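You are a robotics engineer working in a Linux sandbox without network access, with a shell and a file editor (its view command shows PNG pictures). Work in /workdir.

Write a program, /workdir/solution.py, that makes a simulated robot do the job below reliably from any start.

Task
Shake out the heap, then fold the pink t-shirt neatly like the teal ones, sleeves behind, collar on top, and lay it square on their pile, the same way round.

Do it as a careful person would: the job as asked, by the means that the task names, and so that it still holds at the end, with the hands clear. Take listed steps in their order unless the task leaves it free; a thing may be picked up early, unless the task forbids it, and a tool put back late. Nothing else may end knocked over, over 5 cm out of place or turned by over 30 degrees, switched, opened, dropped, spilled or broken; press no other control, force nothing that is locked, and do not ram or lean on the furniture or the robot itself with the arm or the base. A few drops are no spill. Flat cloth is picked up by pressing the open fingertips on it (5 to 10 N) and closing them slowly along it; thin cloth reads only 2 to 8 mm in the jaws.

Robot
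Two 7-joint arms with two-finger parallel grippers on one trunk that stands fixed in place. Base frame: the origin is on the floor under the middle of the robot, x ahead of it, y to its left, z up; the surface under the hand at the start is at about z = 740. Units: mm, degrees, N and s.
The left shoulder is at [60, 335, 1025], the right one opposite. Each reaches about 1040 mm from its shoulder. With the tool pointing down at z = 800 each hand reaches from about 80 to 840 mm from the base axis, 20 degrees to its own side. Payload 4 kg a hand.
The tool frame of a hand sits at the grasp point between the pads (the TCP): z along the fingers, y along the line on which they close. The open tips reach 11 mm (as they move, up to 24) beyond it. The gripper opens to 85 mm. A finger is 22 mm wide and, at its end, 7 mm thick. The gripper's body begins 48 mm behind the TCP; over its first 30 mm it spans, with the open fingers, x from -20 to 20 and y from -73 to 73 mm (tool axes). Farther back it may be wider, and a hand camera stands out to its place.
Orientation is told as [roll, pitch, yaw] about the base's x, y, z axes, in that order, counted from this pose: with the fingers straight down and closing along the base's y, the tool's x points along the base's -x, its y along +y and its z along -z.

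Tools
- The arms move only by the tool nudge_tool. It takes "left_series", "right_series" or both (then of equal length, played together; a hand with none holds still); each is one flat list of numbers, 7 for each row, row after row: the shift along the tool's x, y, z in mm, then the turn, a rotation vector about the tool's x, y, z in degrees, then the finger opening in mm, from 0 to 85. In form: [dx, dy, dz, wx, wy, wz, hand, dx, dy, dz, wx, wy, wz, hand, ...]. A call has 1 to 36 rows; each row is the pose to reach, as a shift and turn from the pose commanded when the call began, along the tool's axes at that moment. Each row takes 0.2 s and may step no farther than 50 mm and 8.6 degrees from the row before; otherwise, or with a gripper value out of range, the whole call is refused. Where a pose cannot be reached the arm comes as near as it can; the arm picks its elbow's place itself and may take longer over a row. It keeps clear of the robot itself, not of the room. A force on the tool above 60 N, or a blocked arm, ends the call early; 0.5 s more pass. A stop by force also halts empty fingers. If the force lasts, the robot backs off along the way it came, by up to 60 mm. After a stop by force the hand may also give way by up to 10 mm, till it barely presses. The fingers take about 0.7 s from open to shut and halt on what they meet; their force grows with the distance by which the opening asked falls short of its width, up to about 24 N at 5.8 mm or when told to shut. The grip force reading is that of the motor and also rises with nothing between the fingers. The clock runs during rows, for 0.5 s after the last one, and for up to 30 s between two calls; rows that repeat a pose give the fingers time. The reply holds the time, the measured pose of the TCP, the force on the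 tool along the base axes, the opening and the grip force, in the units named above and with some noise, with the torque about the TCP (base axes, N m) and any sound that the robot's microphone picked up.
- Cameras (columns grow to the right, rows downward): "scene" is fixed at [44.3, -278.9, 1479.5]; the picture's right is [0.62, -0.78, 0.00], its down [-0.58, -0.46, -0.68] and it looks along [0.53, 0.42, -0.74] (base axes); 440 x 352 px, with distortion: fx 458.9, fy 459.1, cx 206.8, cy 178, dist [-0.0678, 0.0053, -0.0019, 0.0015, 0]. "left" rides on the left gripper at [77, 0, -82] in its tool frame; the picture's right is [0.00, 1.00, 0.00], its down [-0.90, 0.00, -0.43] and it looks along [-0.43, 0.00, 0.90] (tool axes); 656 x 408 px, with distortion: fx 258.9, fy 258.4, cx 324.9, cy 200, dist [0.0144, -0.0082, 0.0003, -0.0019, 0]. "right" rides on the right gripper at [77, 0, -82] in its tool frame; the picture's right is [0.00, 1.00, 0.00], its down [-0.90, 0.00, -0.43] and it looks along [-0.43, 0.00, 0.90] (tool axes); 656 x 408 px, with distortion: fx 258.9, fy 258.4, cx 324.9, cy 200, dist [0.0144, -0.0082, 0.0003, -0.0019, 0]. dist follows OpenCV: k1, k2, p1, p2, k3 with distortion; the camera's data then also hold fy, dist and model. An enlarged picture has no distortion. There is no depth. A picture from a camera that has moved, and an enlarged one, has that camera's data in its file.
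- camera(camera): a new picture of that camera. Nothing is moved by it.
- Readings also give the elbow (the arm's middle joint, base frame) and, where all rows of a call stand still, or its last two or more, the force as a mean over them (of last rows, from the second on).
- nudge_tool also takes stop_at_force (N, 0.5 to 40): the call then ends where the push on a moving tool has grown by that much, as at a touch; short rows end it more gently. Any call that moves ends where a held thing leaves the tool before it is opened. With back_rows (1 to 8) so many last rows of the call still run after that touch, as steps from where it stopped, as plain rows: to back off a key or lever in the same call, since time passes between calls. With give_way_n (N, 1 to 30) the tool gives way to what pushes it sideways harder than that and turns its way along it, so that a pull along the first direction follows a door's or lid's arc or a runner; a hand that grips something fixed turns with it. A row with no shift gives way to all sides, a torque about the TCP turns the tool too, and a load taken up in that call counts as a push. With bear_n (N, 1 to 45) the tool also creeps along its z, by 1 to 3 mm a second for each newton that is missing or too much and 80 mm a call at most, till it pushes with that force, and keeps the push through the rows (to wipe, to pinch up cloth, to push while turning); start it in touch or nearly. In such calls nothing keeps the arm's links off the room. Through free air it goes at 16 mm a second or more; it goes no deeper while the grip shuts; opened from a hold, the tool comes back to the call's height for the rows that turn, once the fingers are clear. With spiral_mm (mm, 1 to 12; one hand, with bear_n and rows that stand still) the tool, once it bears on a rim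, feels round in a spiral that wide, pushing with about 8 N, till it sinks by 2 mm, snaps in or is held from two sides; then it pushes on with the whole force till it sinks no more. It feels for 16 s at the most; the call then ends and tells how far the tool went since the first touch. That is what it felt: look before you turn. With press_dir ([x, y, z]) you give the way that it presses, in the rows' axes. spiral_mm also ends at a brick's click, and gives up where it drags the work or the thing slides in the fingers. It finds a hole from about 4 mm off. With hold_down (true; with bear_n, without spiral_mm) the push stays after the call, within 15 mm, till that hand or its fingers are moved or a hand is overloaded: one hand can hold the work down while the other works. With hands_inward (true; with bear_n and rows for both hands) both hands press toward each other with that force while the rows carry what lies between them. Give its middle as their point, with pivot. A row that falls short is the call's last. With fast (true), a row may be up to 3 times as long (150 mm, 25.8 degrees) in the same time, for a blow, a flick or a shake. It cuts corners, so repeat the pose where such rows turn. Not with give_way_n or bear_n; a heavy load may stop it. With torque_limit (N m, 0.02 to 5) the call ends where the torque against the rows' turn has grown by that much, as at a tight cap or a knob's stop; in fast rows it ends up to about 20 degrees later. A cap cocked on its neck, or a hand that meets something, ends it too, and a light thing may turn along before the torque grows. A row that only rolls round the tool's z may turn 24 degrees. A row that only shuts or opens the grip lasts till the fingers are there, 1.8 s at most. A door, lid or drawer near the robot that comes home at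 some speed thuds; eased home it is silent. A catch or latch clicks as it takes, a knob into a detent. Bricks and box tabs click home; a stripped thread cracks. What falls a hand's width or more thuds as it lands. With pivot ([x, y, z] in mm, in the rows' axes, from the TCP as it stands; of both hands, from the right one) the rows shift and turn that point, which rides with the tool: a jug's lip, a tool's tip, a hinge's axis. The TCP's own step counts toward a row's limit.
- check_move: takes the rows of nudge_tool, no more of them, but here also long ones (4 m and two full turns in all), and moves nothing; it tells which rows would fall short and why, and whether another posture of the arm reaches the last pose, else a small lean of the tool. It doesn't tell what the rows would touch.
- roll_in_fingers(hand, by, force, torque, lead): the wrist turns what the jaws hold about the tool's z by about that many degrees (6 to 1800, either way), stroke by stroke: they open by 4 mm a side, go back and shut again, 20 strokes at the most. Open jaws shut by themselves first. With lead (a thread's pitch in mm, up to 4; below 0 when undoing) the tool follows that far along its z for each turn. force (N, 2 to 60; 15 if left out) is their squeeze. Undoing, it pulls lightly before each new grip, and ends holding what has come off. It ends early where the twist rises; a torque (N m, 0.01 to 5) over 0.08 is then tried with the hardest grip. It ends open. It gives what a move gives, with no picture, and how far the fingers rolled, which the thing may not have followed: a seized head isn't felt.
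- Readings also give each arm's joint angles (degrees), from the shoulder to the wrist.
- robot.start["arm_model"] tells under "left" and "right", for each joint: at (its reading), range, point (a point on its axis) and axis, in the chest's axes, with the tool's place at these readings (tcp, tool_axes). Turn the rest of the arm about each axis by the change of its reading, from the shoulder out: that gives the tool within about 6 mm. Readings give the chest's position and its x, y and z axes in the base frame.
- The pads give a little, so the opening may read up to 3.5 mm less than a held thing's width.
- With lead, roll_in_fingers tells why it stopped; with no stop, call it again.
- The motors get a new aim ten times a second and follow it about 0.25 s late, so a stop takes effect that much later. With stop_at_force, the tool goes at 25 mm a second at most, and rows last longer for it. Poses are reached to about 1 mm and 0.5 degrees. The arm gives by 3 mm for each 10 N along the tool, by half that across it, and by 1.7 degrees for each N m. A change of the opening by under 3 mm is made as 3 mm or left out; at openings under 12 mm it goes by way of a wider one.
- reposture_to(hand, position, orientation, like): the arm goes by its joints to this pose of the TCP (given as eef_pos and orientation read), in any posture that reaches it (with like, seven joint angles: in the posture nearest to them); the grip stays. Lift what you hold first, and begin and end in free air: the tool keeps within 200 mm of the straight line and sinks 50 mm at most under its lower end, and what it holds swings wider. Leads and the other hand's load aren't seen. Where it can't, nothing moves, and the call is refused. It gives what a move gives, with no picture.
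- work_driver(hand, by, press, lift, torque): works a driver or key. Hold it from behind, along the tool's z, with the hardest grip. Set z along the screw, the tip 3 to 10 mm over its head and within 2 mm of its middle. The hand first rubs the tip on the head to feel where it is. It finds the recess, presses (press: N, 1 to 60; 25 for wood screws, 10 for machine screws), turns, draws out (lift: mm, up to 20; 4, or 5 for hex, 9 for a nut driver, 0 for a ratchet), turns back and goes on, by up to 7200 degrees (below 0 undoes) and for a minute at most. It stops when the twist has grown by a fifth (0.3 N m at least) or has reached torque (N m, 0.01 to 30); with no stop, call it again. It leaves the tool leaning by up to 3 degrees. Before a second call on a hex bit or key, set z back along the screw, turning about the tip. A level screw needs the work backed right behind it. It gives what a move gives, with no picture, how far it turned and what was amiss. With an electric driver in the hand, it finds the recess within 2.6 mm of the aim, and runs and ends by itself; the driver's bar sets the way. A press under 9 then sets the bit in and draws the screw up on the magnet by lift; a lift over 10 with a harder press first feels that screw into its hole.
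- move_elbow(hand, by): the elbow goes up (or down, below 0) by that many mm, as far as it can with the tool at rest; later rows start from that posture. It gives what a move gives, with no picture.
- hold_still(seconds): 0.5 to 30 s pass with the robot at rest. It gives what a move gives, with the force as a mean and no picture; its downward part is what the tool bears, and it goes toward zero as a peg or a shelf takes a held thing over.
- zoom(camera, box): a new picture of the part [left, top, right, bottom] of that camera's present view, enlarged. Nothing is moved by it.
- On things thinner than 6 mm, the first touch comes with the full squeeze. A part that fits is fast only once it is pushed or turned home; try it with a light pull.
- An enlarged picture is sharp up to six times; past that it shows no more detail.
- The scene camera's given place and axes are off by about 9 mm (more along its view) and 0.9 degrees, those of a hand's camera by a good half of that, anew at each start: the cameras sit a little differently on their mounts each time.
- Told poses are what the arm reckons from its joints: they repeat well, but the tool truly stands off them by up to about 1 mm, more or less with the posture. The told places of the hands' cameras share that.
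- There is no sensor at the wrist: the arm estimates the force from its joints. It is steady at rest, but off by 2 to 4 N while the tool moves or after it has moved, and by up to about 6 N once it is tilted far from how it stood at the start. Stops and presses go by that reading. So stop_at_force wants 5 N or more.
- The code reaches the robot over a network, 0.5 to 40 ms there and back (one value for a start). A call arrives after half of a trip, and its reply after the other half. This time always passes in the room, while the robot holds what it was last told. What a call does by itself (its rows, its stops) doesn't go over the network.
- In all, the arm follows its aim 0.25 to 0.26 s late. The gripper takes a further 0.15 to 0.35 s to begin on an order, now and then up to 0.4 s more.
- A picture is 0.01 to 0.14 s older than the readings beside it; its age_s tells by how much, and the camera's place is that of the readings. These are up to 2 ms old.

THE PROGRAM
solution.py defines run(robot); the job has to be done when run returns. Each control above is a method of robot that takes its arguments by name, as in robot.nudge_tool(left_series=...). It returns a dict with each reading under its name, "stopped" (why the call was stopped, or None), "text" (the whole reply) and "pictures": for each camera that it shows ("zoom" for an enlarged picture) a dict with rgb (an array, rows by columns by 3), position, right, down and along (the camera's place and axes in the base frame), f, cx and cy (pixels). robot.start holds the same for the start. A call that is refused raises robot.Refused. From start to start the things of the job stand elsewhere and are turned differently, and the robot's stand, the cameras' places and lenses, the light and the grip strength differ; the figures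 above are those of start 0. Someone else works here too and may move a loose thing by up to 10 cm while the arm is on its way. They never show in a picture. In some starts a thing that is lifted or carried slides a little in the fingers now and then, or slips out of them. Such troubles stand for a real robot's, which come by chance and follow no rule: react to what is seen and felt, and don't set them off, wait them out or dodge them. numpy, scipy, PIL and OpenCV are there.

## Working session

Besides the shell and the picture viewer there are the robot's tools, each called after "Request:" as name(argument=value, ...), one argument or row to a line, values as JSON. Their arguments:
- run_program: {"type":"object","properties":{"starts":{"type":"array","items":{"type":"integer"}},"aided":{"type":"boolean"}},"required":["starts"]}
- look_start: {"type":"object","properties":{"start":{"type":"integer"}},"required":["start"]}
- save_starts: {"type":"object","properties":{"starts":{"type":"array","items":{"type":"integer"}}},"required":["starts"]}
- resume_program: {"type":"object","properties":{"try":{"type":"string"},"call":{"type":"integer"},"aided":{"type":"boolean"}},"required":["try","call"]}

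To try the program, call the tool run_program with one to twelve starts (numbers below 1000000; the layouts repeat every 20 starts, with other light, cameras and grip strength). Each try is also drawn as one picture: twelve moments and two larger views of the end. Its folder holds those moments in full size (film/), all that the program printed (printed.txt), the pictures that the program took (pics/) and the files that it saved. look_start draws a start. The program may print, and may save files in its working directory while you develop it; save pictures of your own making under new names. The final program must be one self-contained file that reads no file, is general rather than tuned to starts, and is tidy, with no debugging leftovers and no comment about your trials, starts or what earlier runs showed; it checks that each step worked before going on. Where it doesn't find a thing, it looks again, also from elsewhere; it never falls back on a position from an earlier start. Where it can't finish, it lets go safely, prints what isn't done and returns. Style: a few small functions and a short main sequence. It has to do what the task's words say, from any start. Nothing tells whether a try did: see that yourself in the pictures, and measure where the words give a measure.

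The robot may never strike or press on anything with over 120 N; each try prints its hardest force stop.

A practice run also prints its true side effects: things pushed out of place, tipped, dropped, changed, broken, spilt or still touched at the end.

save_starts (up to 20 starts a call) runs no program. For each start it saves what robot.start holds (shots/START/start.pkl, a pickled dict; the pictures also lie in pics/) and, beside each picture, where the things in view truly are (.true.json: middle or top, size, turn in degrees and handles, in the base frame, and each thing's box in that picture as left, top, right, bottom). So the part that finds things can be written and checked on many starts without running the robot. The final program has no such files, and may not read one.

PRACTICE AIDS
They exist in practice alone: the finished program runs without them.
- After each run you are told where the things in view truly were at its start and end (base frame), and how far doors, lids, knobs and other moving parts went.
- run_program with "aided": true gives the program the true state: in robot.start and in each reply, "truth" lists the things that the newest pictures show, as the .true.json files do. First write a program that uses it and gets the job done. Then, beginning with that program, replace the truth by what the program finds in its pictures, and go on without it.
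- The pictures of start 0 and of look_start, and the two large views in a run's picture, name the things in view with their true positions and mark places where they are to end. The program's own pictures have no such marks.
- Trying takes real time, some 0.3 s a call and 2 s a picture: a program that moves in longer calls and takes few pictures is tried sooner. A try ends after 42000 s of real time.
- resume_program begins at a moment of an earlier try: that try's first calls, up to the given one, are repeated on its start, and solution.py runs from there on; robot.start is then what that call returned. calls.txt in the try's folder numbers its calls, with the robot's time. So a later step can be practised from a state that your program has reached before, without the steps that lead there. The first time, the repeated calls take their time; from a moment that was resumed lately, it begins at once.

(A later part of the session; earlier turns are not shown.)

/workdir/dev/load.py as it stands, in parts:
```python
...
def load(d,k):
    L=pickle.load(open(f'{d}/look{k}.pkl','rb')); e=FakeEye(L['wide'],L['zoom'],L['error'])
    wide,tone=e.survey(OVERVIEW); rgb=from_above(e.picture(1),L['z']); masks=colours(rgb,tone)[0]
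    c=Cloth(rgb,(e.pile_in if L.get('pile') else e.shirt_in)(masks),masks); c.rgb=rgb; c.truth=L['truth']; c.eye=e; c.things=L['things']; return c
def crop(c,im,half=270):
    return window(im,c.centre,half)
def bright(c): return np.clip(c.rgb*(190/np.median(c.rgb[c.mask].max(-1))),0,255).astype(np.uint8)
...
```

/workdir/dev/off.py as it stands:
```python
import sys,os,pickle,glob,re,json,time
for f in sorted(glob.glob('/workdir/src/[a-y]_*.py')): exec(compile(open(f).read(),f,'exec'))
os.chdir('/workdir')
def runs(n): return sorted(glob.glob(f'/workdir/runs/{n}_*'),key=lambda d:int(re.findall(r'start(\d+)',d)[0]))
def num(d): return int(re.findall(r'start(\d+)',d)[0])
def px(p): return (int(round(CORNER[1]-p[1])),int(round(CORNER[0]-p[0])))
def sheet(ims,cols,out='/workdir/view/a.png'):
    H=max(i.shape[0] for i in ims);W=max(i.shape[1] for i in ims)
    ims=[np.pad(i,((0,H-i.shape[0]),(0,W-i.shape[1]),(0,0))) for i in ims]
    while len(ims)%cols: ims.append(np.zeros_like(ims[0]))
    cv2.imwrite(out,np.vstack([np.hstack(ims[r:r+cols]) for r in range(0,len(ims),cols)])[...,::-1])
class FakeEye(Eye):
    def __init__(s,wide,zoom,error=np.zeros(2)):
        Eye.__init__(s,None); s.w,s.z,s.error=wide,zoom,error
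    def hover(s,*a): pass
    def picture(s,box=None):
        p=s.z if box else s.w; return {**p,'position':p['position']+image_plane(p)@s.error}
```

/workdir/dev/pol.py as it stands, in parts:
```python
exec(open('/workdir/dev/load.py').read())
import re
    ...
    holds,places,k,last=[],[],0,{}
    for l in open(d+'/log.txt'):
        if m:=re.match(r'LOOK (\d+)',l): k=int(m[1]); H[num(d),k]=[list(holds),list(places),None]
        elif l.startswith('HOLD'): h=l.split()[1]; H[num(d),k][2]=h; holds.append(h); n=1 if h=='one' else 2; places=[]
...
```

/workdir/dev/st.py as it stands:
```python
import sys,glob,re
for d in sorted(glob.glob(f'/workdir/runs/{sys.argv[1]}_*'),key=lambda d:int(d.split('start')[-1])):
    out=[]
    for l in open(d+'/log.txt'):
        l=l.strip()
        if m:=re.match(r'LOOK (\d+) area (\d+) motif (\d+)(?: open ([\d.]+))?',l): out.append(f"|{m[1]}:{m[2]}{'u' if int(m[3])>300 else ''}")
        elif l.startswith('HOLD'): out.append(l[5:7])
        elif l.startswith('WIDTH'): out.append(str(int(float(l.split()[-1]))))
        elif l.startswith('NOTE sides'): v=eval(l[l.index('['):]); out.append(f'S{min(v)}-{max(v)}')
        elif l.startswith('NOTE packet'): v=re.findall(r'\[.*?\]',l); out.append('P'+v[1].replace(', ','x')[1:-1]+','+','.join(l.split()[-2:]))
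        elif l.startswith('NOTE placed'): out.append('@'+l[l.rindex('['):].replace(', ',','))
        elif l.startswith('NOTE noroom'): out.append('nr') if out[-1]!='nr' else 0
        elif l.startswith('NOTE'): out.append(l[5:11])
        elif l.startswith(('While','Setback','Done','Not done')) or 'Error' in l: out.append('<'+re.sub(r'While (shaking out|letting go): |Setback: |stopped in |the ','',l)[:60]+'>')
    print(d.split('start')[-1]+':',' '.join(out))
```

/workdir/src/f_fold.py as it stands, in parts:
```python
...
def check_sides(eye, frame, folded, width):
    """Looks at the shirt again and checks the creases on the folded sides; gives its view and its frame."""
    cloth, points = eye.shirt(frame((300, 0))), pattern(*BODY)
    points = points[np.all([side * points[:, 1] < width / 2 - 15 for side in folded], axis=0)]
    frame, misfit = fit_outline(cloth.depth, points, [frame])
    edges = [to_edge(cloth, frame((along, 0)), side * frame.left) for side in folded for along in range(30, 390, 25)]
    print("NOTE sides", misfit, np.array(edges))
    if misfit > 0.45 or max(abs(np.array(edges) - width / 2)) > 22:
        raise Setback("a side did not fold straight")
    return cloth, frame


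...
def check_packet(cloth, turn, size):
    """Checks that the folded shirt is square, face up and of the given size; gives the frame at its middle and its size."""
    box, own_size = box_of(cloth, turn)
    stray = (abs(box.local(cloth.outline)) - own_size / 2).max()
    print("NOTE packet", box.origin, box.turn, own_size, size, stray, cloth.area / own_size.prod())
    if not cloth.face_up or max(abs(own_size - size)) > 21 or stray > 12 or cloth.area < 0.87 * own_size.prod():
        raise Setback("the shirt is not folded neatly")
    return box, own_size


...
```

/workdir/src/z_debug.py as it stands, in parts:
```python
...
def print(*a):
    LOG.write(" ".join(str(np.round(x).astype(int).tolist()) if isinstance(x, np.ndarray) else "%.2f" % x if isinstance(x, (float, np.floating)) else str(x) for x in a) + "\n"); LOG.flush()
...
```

```bash
cd /workdir && python3 dev/st.py 027
```

```text
7: |1:39 |2:30 on |3:52u ti 470 |4:60u ti 380 |5:133 tu 251 |6:72 he 250 |7:114u sh 240 |8:124 sh 308 |9:142 sh 318 |10:151 |11:117 S93-101 |12:87 S92-106 |13:39 |14:43u P224x209,3.10,0.92 <shirt is not folded neatly> |15:44u <jaws closed on nothing> |16:44u on |17:44 on |18:51 ti 473 |19:81 enough
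8: |1:39 |2:30 on |3:64 ti 470 |4:55 on |5:54 he 295 |6:131u tu 279 |7:86 he 295 |8:140u sh 240 |9:137 sh 298 |10:147 |11:122 S96-115 |12:88 S90-110 |13:38 |14:45u P220x239,3.86,0.86 <shirt is not folded neatly> |15:47u <jaws closed on nothing> |16:47u on |17:41 on |18:54 ti 470 |19:75 enough
10: |1:36 |2:28 on |3:45 sh 240 |4:50 on |5:55u ti 470 |6:49u he 302 |7:121 he 295 |8:117u sh 240 |9:109 he 277 |10:114u sh 240 |11:110 he 295 |12:129u sh 240 |13:116 he 295 |14:132u enough
11: |1:38 |2:30 on |3:47u ti 411 |4:73u ti 300 |5:108 he 295 |6:120u sh 247 |7:131 sh 318 |8:135 sh 319 |9:128 he 295 |10:136u sh 252 |11:129 sh 308 |12:141 sh 318 |13:143 he 295 |14:147u enough
12: |1:39 |2:30 on |3:60 ti 441 |4:90 he 295 |5:130u sh 240 |6:117 he 295 |7:118u <jaws closed on nothing> |8:116u <jaws closed on nothing> |9:115u he 295 |10:124u sh 232 |11:108 he 295 |12:125u sh 240 |13:117 he 295 |14:124u enough
13: |1:38 |2:29 on |3:45u ti 449 |4:78u ti 320 |5:112 ti 253 |6:114u sh 251 |7:102 he 295 |8:133u sh 240 |9:126 sh 298 |10:135 sh 308 |11:139 he 295 |12:146u sh 240 |13:137 sh 318 |14:145 |15:114 S92-96 |16:80 S85-103 |17:38 |18:40u P211x207,2.41,0.92 |19:41u P230x201,5.32,0.90 @[-6,-3] 1.00 12.51 False <Done: shirt lies folded on pile.>
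14: |1:38 |2:30 on |3:42u sh 251 |4:100 sh 232 |5:117 sh 288 |6:135 he 300 |7:145u <jaws closed on nothing> |8:143u sh 240 |9:131 sh 308 |10:143 |11:115 S94-101 |12:85 S94-106 |13:38 |14:42u P221x210,6.17,0.92 <shirt is not folded neatly> |15:43u on |16:40 on |17:60u ti 470 |18:91u sh 240 |19:135 enough
15: |1:36 |2:28 on |3:54 ti 470 |4:71 he 295 |5:114u sh 211 |6:99 ti 232 |7:104u sh 242 |8:100 he 216 |9:107u sh 240 |10:118 he 280 |11:129u sh 240 |12:133 sh 308 |13:142 |14:105 S74-89 |15:72 S76-96 |16:36 |17:35u P217x178,2.85,0.93 |18:33u P207x180,1.76,0.91 @[-12,6] -1.00 19.00 False <Done: shirt lies folded on pile.>
16: |1:38 |2:29 on |3:55 ti 470 |4:74 he 295 |5:117u sh 248 |6:108 he 295 |7:148u sh 240 |8:142 |9:113 S96-101 |10:84 S93-104 |11:38 |12:42u P213x218,4.23,0.92 <shirt is not folded neatly> |13:43u on |14:44 on |15:62 ti 470 |16:103u sh 240 |17:135 sh 318 |18:146 |19:107 S73-96 |20:75 S71-98 |21:38 |22:36u P209x192,3.00,0.91 |23:37u P216x190,4.97,0.90 @[1,1] 2.00 8.67 False <Done: shirt lies folded on pile.>
17: |1:36 |2:28 on |3:44 sh 250 |4:82 he 295 |5:113u sh 240 |6:129 sh 308 |7:136 sh 318 |8:143 |9:110 S85-93 |10:75 S76-98 |11:37 |12:36u P214x185,3.33,0.93 |13:36u P215x182,3.34,0.92 @[-8,1] 0.50 9.92 False <Done: shirt lies folded on pile.>
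18: |1:39 |2:30 on |3:59 sh 274 |4:92 ti 284 |5:94u he 295 |6:127 tu 295 |7:88 he 295 |8:140u sh 238 |9:129 sh 300 |10:137 sh 318 |11:147 |12:119 S100-113 |13:85 S91-114 |14:39 |15:41u P217x211,4.11,0.92 <shirt is not folded neatly> |16:42u <jaws closed on nothing> |17:42u on |18:60 on |19:74 enough
19: |1:38 |2:30 on |3:53 ti 451 |4:83u ti 314 |5:115 he 267 |6:124u sh 263 |7:119 he 295 |8:141u sh 240 |9:133 sh 308 |10:143 |11:111 S86-96 |12:77 S75-103 |13:37 |14:37u P211x195,3.22,0.90 |15:38u P227x191,2.96,0.89 @[1,1] -3.00 9.03 False <Done: shirt lies folded on pile.>
```

```bash
cd /workdir && cat > dev/folds.py <<'EOF'
# folds.py RUN [starts] : flat, side 1, side 2, packet, placed
exec(open('/workdir/dev/load.py').read())
import re
ims=[]; S=int(sys.argv[3]) if len(sys.argv)>3 else 235
for d in runs(sys.argv[1]):
    if len(sys.argv)>2 and sys.argv[2]!='all' and str(num(d)) not in sys.argv[2].split(','): continue
    seqs=[];k=0;cur=None
    for l in open(d+'/log.txt'):
        if m:=re.match(r'LOOK (\d+)',l): k=int(m[1])
        elif l.startswith('HOLD'): cur=None
        elif l.startswith('NOTE sides'):
            if cur is None: cur=[k-1]; seqs.append(cur)
            cur.append(k)
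        elif l.startswith('NOTE packet') and cur: cur.append(k)
    for ks in seqs:
        for i in range(5):
            if i>=len(ks): ims.append(np.zeros((S,S,3),np.uint8)); continue
            c=load(d,ks[i]); im=cv2.resize(crop(c,bright(c),250 if i<3 else 145),(S,S),interpolation=cv2.INTER_AREA)
            z=c.truth["top_z"] if c.truth else 0
            cv2.putText(im,f'{num(d)}:{ks[i]} z{z:.0f}',(2,13),0,.45,(255,255,255),1); ims.append(im)
sheet(ims,5)
EOF
python3 dev/folds.py 027 7,8,13,14,18 290
```

```text
(no output)
```

View /workdir/view/a.png

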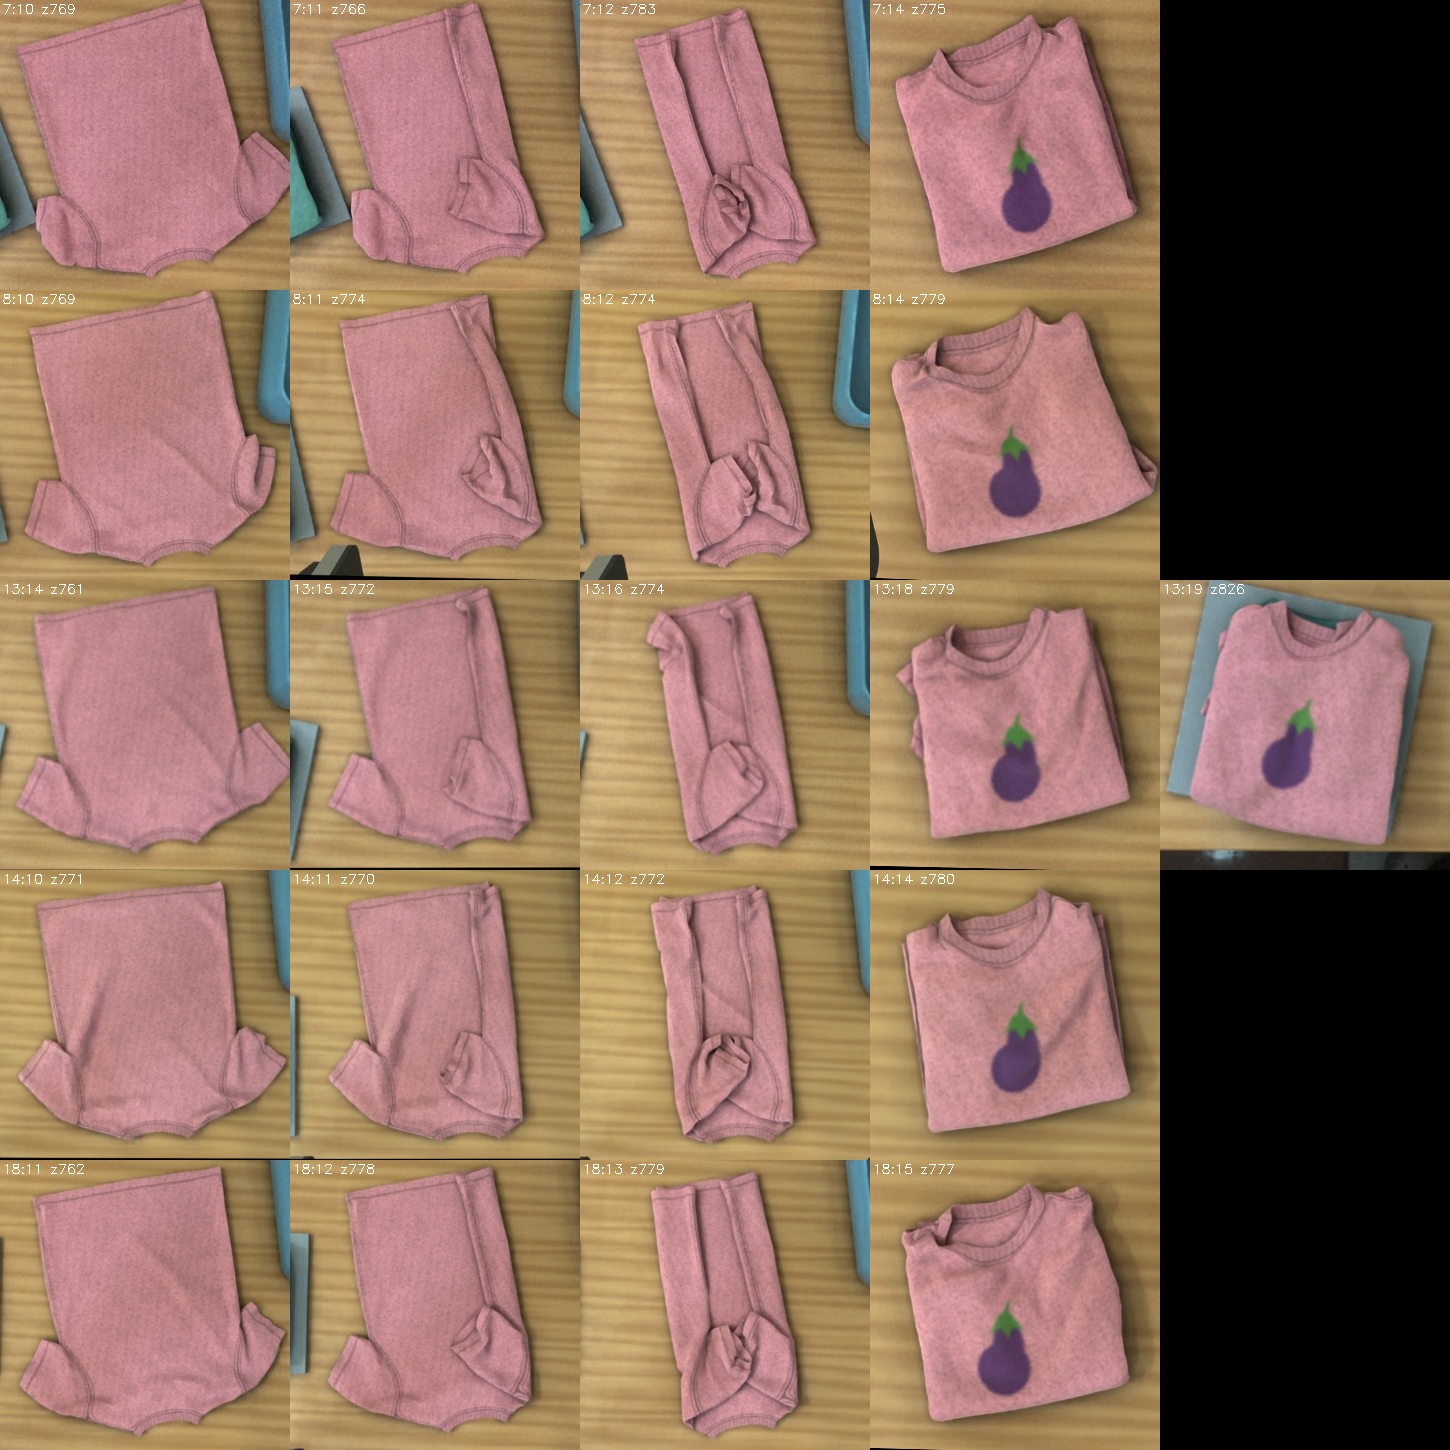

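```bash
cd /workdir && python3 dev/folds.py 027 15,16,17,19 290; python3 - <<'EOF'
exec(open('/workdir/dev/load.py').read())
import re
first=True
for d in runs('027')+runs('026'):
    k=0
    for l in open(d+'/log.txt'):
        if m:=re.match(r'LOOK (\d+)',l): k=int(m[1])
        elif l.startswith('NOTE packet'):
            L=pickle.load(open(f'{d}/look{k}.pkl','rb')); t=L['truth']
            if first: print(t); first=False
            C=np.array(t['corners'])[:,:2]; v=re.findall(r'\[.*?\]',l)
            print(d[5:],k,'z',L['z'],v[0],v[1],'true',C.mean(0).round(),sorted([round(norm(C[0]-C[1])),round(norm(C[1]-C[2]))])[::-1],t['top_z'],t.get('size'))
EOF
```

```text
{'name': 'pink t-shirt', 'centre': [635.0, 35.0, 753.0], 'corners': [[513.0, 97.0, 753.0], [569.0, -82.0, 749.0], [763.0, -19.0, 767.0], [702.0, 152.0, 755.0]], 'top_z': 775.0, 'own_corners': [[713.0, 93.0, 750.0], [731.0, 23.0, 749.0], [651.0, 70.0, 762.0], [640.0, 66.0, 755.0]], 'lies_open': 0.29, 'neck': [741.0, 66.0, 743.0]}
dir/runs/027_start7 14 z 752.0 [640, 39] [224, 209] true [637.  37.] [204, 188] 775.0 None
dir/runs/027_start8 14 z 752.0 [645, -85] [220, 239] true [646. -78.] [231, 192] 779.0 None
dir/runs/027_start13 18 z 752.0 [649, -13] [211, 207] true [641. -10.] [200, 192] 779.0 None
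dir/runs/027_start13 19 z 800.0 [397, 337] [230, 201] true [396. 334.] [203, 160] 826.0 None
dir/runs/027_start14 14 z 752.0 [651, -20] [221, 210] true [643. -24.] [199, 177] 780.0 None
dir/runs/027_start15 17 z 752.0 [651, -33] [217, 178] true [646. -28.] [201, 170] 785.0 None
dir/runs/027_start15 18 z 800.0 [447, 306] [207, 180] true [448. 307.] [193, 169] 837.0 None
dir/runs/027_start16 12 z 752.0 [660, -18] [213, 218] true [658. -24.] [198, 185] 775.0 None
dir/runs/027_start16 22 z 752.0 [649, -23] [209, 192] true [645. -25.] [181, 181] 787.0 None
dir/runs/027_start16 23 z 800.0 [411, 376] [216, 190] true [404. 375.] [189, 166] 831.0 None
dir/runs/027_start17 12 z 752.0 [650, -3] [214, 185] true [646.  -1.] [187, 184] 781.0 None
dir/runs/027_start17 13 z 800.0 [467, 365] [215, 182] true [466. 364.] [197, 165] 828.0 None
dir/runs/027_start18 15 z 752.0 [644, -36] [217, 211] true [642. -31.] [196, 193] 777.0 None
dir/runs/027_start19 14 z 752.0 [636, -65] [211, 195] true [634. -73.] [184, 171] 788.0 None
dir/runs/027_start19 15 z 800.0 [473, 238] [227, 191] true [467. 236.] [194, 182] 829.0 None
dir/runs/026_start5 19 z 752.0 [651, 5] [215, 199] true [654.   2.] [192, 186] 781.0 None
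dir/runs/026_start5 20 z 800.0 [415, 443] [221, 200] true [415. 440.] [198, 183] 831.0 None
dir/runs/026_start6 17 z 752.0 [624, -28] [220, 215] true [620. -20.] [193, 174] 789.0 None
```

View /workdir/view/a.png

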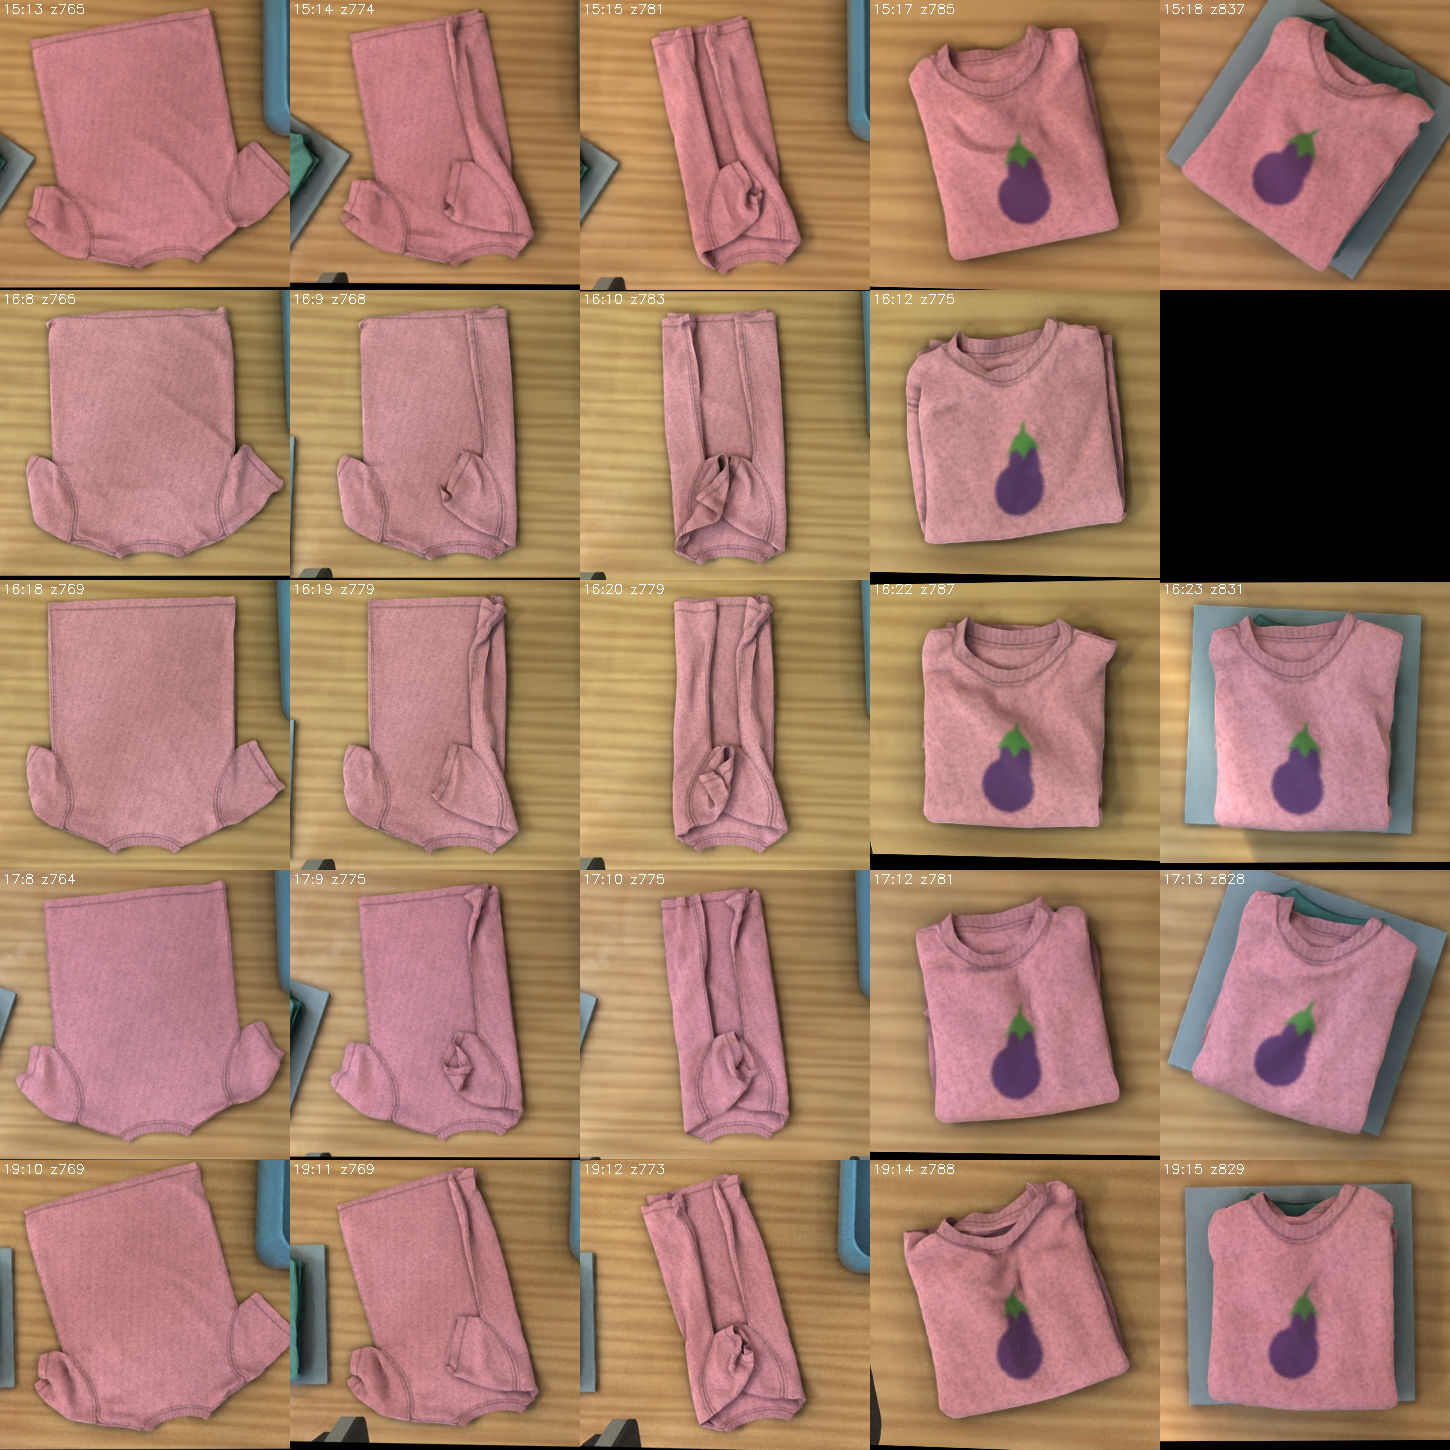

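```bash
cd /workdir && cat > dev/sides.py <<'EOF'
import sys,glob,re,numpy as np
for run in sys.argv[1:]:
  for d in sorted(glob.glob(f'/workdir/runs/{run}_*'),key=lambda d:int(d.split('start')[-1])):
    L=open(d+'/log.txt').read().split('\n'); n=0
    for i,l in enumerate(L):
        if l.startswith('NOTE sides'):
            j=max(k for k in range(i) if L[k].startswith('SCOOP')); v=eval(l[l.index('['):]); first=len(v)==15; v=v[-15:]
            g=re.findall(r'(left|right) (\[.*?\]) (-?\d+) (\[.*?\])',L[j]); nud=[x for x in L[j:i] if ' nud ' in x and re.search(r' w\d\.',x)]
            W=[{h:(float(w),eval(F)[2]) for h,w,F in re.findall(r'([lr])\[[-\d, ]+\] w([\d.]+) F(\[.*?\])',x)} for x in nud[:2]]
            s=''
            for h,p,o,a in g:
                a=eval(a); s+=f" {h[0]}{eval(p)[0]},{eval(p)[1]} sw{(a[0]-int(o))%180-90} p{a[1]} w{W[0][h[0]][0]}>{W[-1][h[0]][0]} F{W[0][h[0]][1]} |"
            print(run,d.split('start')[-1],'R' if first else 'L',s,v[1::2])
EOF
python3 dev/sides.py 027 026 025; python3 - <<'EOF'
exec(open('/workdir/dev/load.py').read())
ims=[]
for d in ('027_start16','027_start13'):
    c=load('runs/'+d,1); ims.append(cv2.resize(crop(c,bright(c),145),(360,360)))
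for f in ('027_start16/peek4','027_start17/peek1','027_start15/peek1','027_start7/peek1'):
    im=cv2.imread(f'runs/{f}.png')[:,:360,::-1].copy(); cv2.putText(im,f[4:],(2,13),0,.45,(255,255,255),1); ims.append(im)
sheet(ims,3)
EOF
```

```text
027 7 R  r467,-249 sw-1 p18 w2.8>2.8 F11 | l708,-95 sw-11 p24 w2.4>2.4 F5 | [100, 100, 98, 96, 94, 93, 100]
027 7 L  l363,152 sw1 p6 w3.2>3.2 F11 | r632,171 sw1 p18 w2.4>2.4 F6 | [105, 106, 106, 105, 103, 103, 106]
027 8 R  r474,-307 sw-1 p18 w2.8>2.8 F8 | l702,-211 sw-21 p36 w2.4>2.4 F7 | [99, 96, 105, 112, 114, 115, 115]
027 8 L  l358,69 sw0 p6 w3.6>3.6 F12 | r646,60 sw0 p6 w2.4>2.4 F4 | [109, 110, 108, 104, 100, 100, 103]
027 13 R  r434,-279 sw0 p12 w1.9>1.9 F10 | l691,-148 sw-10 p30 w2.4>2.4 F4 | [94, 96, 95, 95, 95, 92, 93]
027 13 L  l375,156 sw0 p6 w2.4>2.4 F9 | r648,119 sw0 p12 w2.9>2.9 F5 | [95, 85, 90, 92, 92, 91, 94]
027 14 R  r431,-262 sw-1 p12 w2.4>2.4 F9 | l688,-160 sw-11 p30 w2.4>2.4 F4 | [100, 101, 100, 100, 98, 96, 94]
027 14 L  l408,153 sw0 p6 w2.4>2.4 F9 | r660,113 sw0 p12 w2.4>2.4 F7 | [103, 98, 94, 99, 102, 99, 100]
027 15 R  r444,-300 sw0 p12 w2.3>2.3 F12 | l697,-167 sw-20 p30 w3.6>3.3 F5 | [77, 78, 78, 78, 78, 74, 86]
027 15 L  l381,114 sw1 p6 w2.6>3.3 F10 | r650,93 sw1 p12 w2.3>2.3 F7 | [96, 95, 94, 92, 92, 92, 93]
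027 16 R  r443,-242 sw0 p12 w1.5>1.5 F6 | l695,-153 sw0 p30 w2.3>2.3 F4 | [98, 99, 100, 100, 100, 98, 97]
027 16 L  l427,151 sw1 p18 w1.9>1.9 F13 | r684,114 sw1 p18 w1.9>1.9 F5 | [103, 104, 103, 103, 98, 95, 94]
027 16 R  r409,-253 sw-11 p6 w2.3>2.3 F10 | l679,-167 sw-1 p30 w2.7>2.7 F4 | [74, 78, 78, 78, 77, 75, 90]
027 16 L  l419,143 sw1 p18 w2.7>2.7 F13 | r679,100 sw1 p18 w2.3>2.3 F4 | [94, 92, 92, 96, 97, 97, 98]
027 17 R  r440,-234 sw0 p12 w3.2>3.2 F10 | l687,-138 sw0 p30 w3.6>3.6 F5 | [85, 86, 86, 88, 89, 91, 93]
027 17 L  l398,178 sw0 p6 w2.8>2.8 F11 | r664,129 sw0 p18 w2.4>2.4 F5 | [98, 97, 98, 94, 94, 91, 92]
027 18 R  r458,-267 sw-1 p12 w2.4>2.4 F9 | l692,-163 sw-11 p30 w2.4>2.4 F4 | [101, 104, 107, 108, 108, 113, 109]
027 18 L  l377,146 sw0 p6 w2.4>2.4 F11 | r649,108 sw0 p12 w3.6>3.6 F5 | [92, 95, 96, 96, 96, 94, 95]
027 19 R  r453,-350 sw0 p18 w2.9>2.6 F10 | l697,-193 sw-20 p36 w3.2>2.9 F4 | [89, 94, 96, 95, 93, 92, 92]
027 19 L  l370,48 sw0 p0 w2.9>2.9 F9 | r631,59 sw0 p6 w2.6>2.6 F6 | [101, 98, 96, 93, 87, 95, 100]
026 5 R  r426,-216 sw9 p12 w2.0>2.0 F10 | l678,-129 sw-1 p24 w2.6>2.6 F7 | [93, 93, 93, 92, 91, 90, 88]
026 5 L  l436,203 sw1 p12 w2.6>2.6 F12 | r685,139 sw1 p24 w3.3>3.3 F4 | [78, 80, 83, 84, 86, 90, 94]
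026 6 R  r424,-257 sw-1 p12 w2.0>2.0 F6 | l660,-151 sw-11 p24 w2.7>2.4 F5 | [92, 96, 98, 98, 97, 95, 94]
026 6 L  l361,147 sw10 p0 w2.7>2.7 F12 | r622,103 sw0 p6 w4.1>4.1 F2 | [99, 97, 96, 97, 94, 93, 94]
025 13 R  r439,-243 sw0 p12 w2.4>2.4 F10 | l684,-154 sw0 p30 w2.4>2.4 F4 | [103, 103, 99, 97, 96, 96, 94]
025 13 L  l418,141 sw1 p18 w4.8>4.8 F12 | r670,123 sw1 p18 w2.4>2.4 F5 | [97, 96, 95, 94, 92, 92, 92]
```

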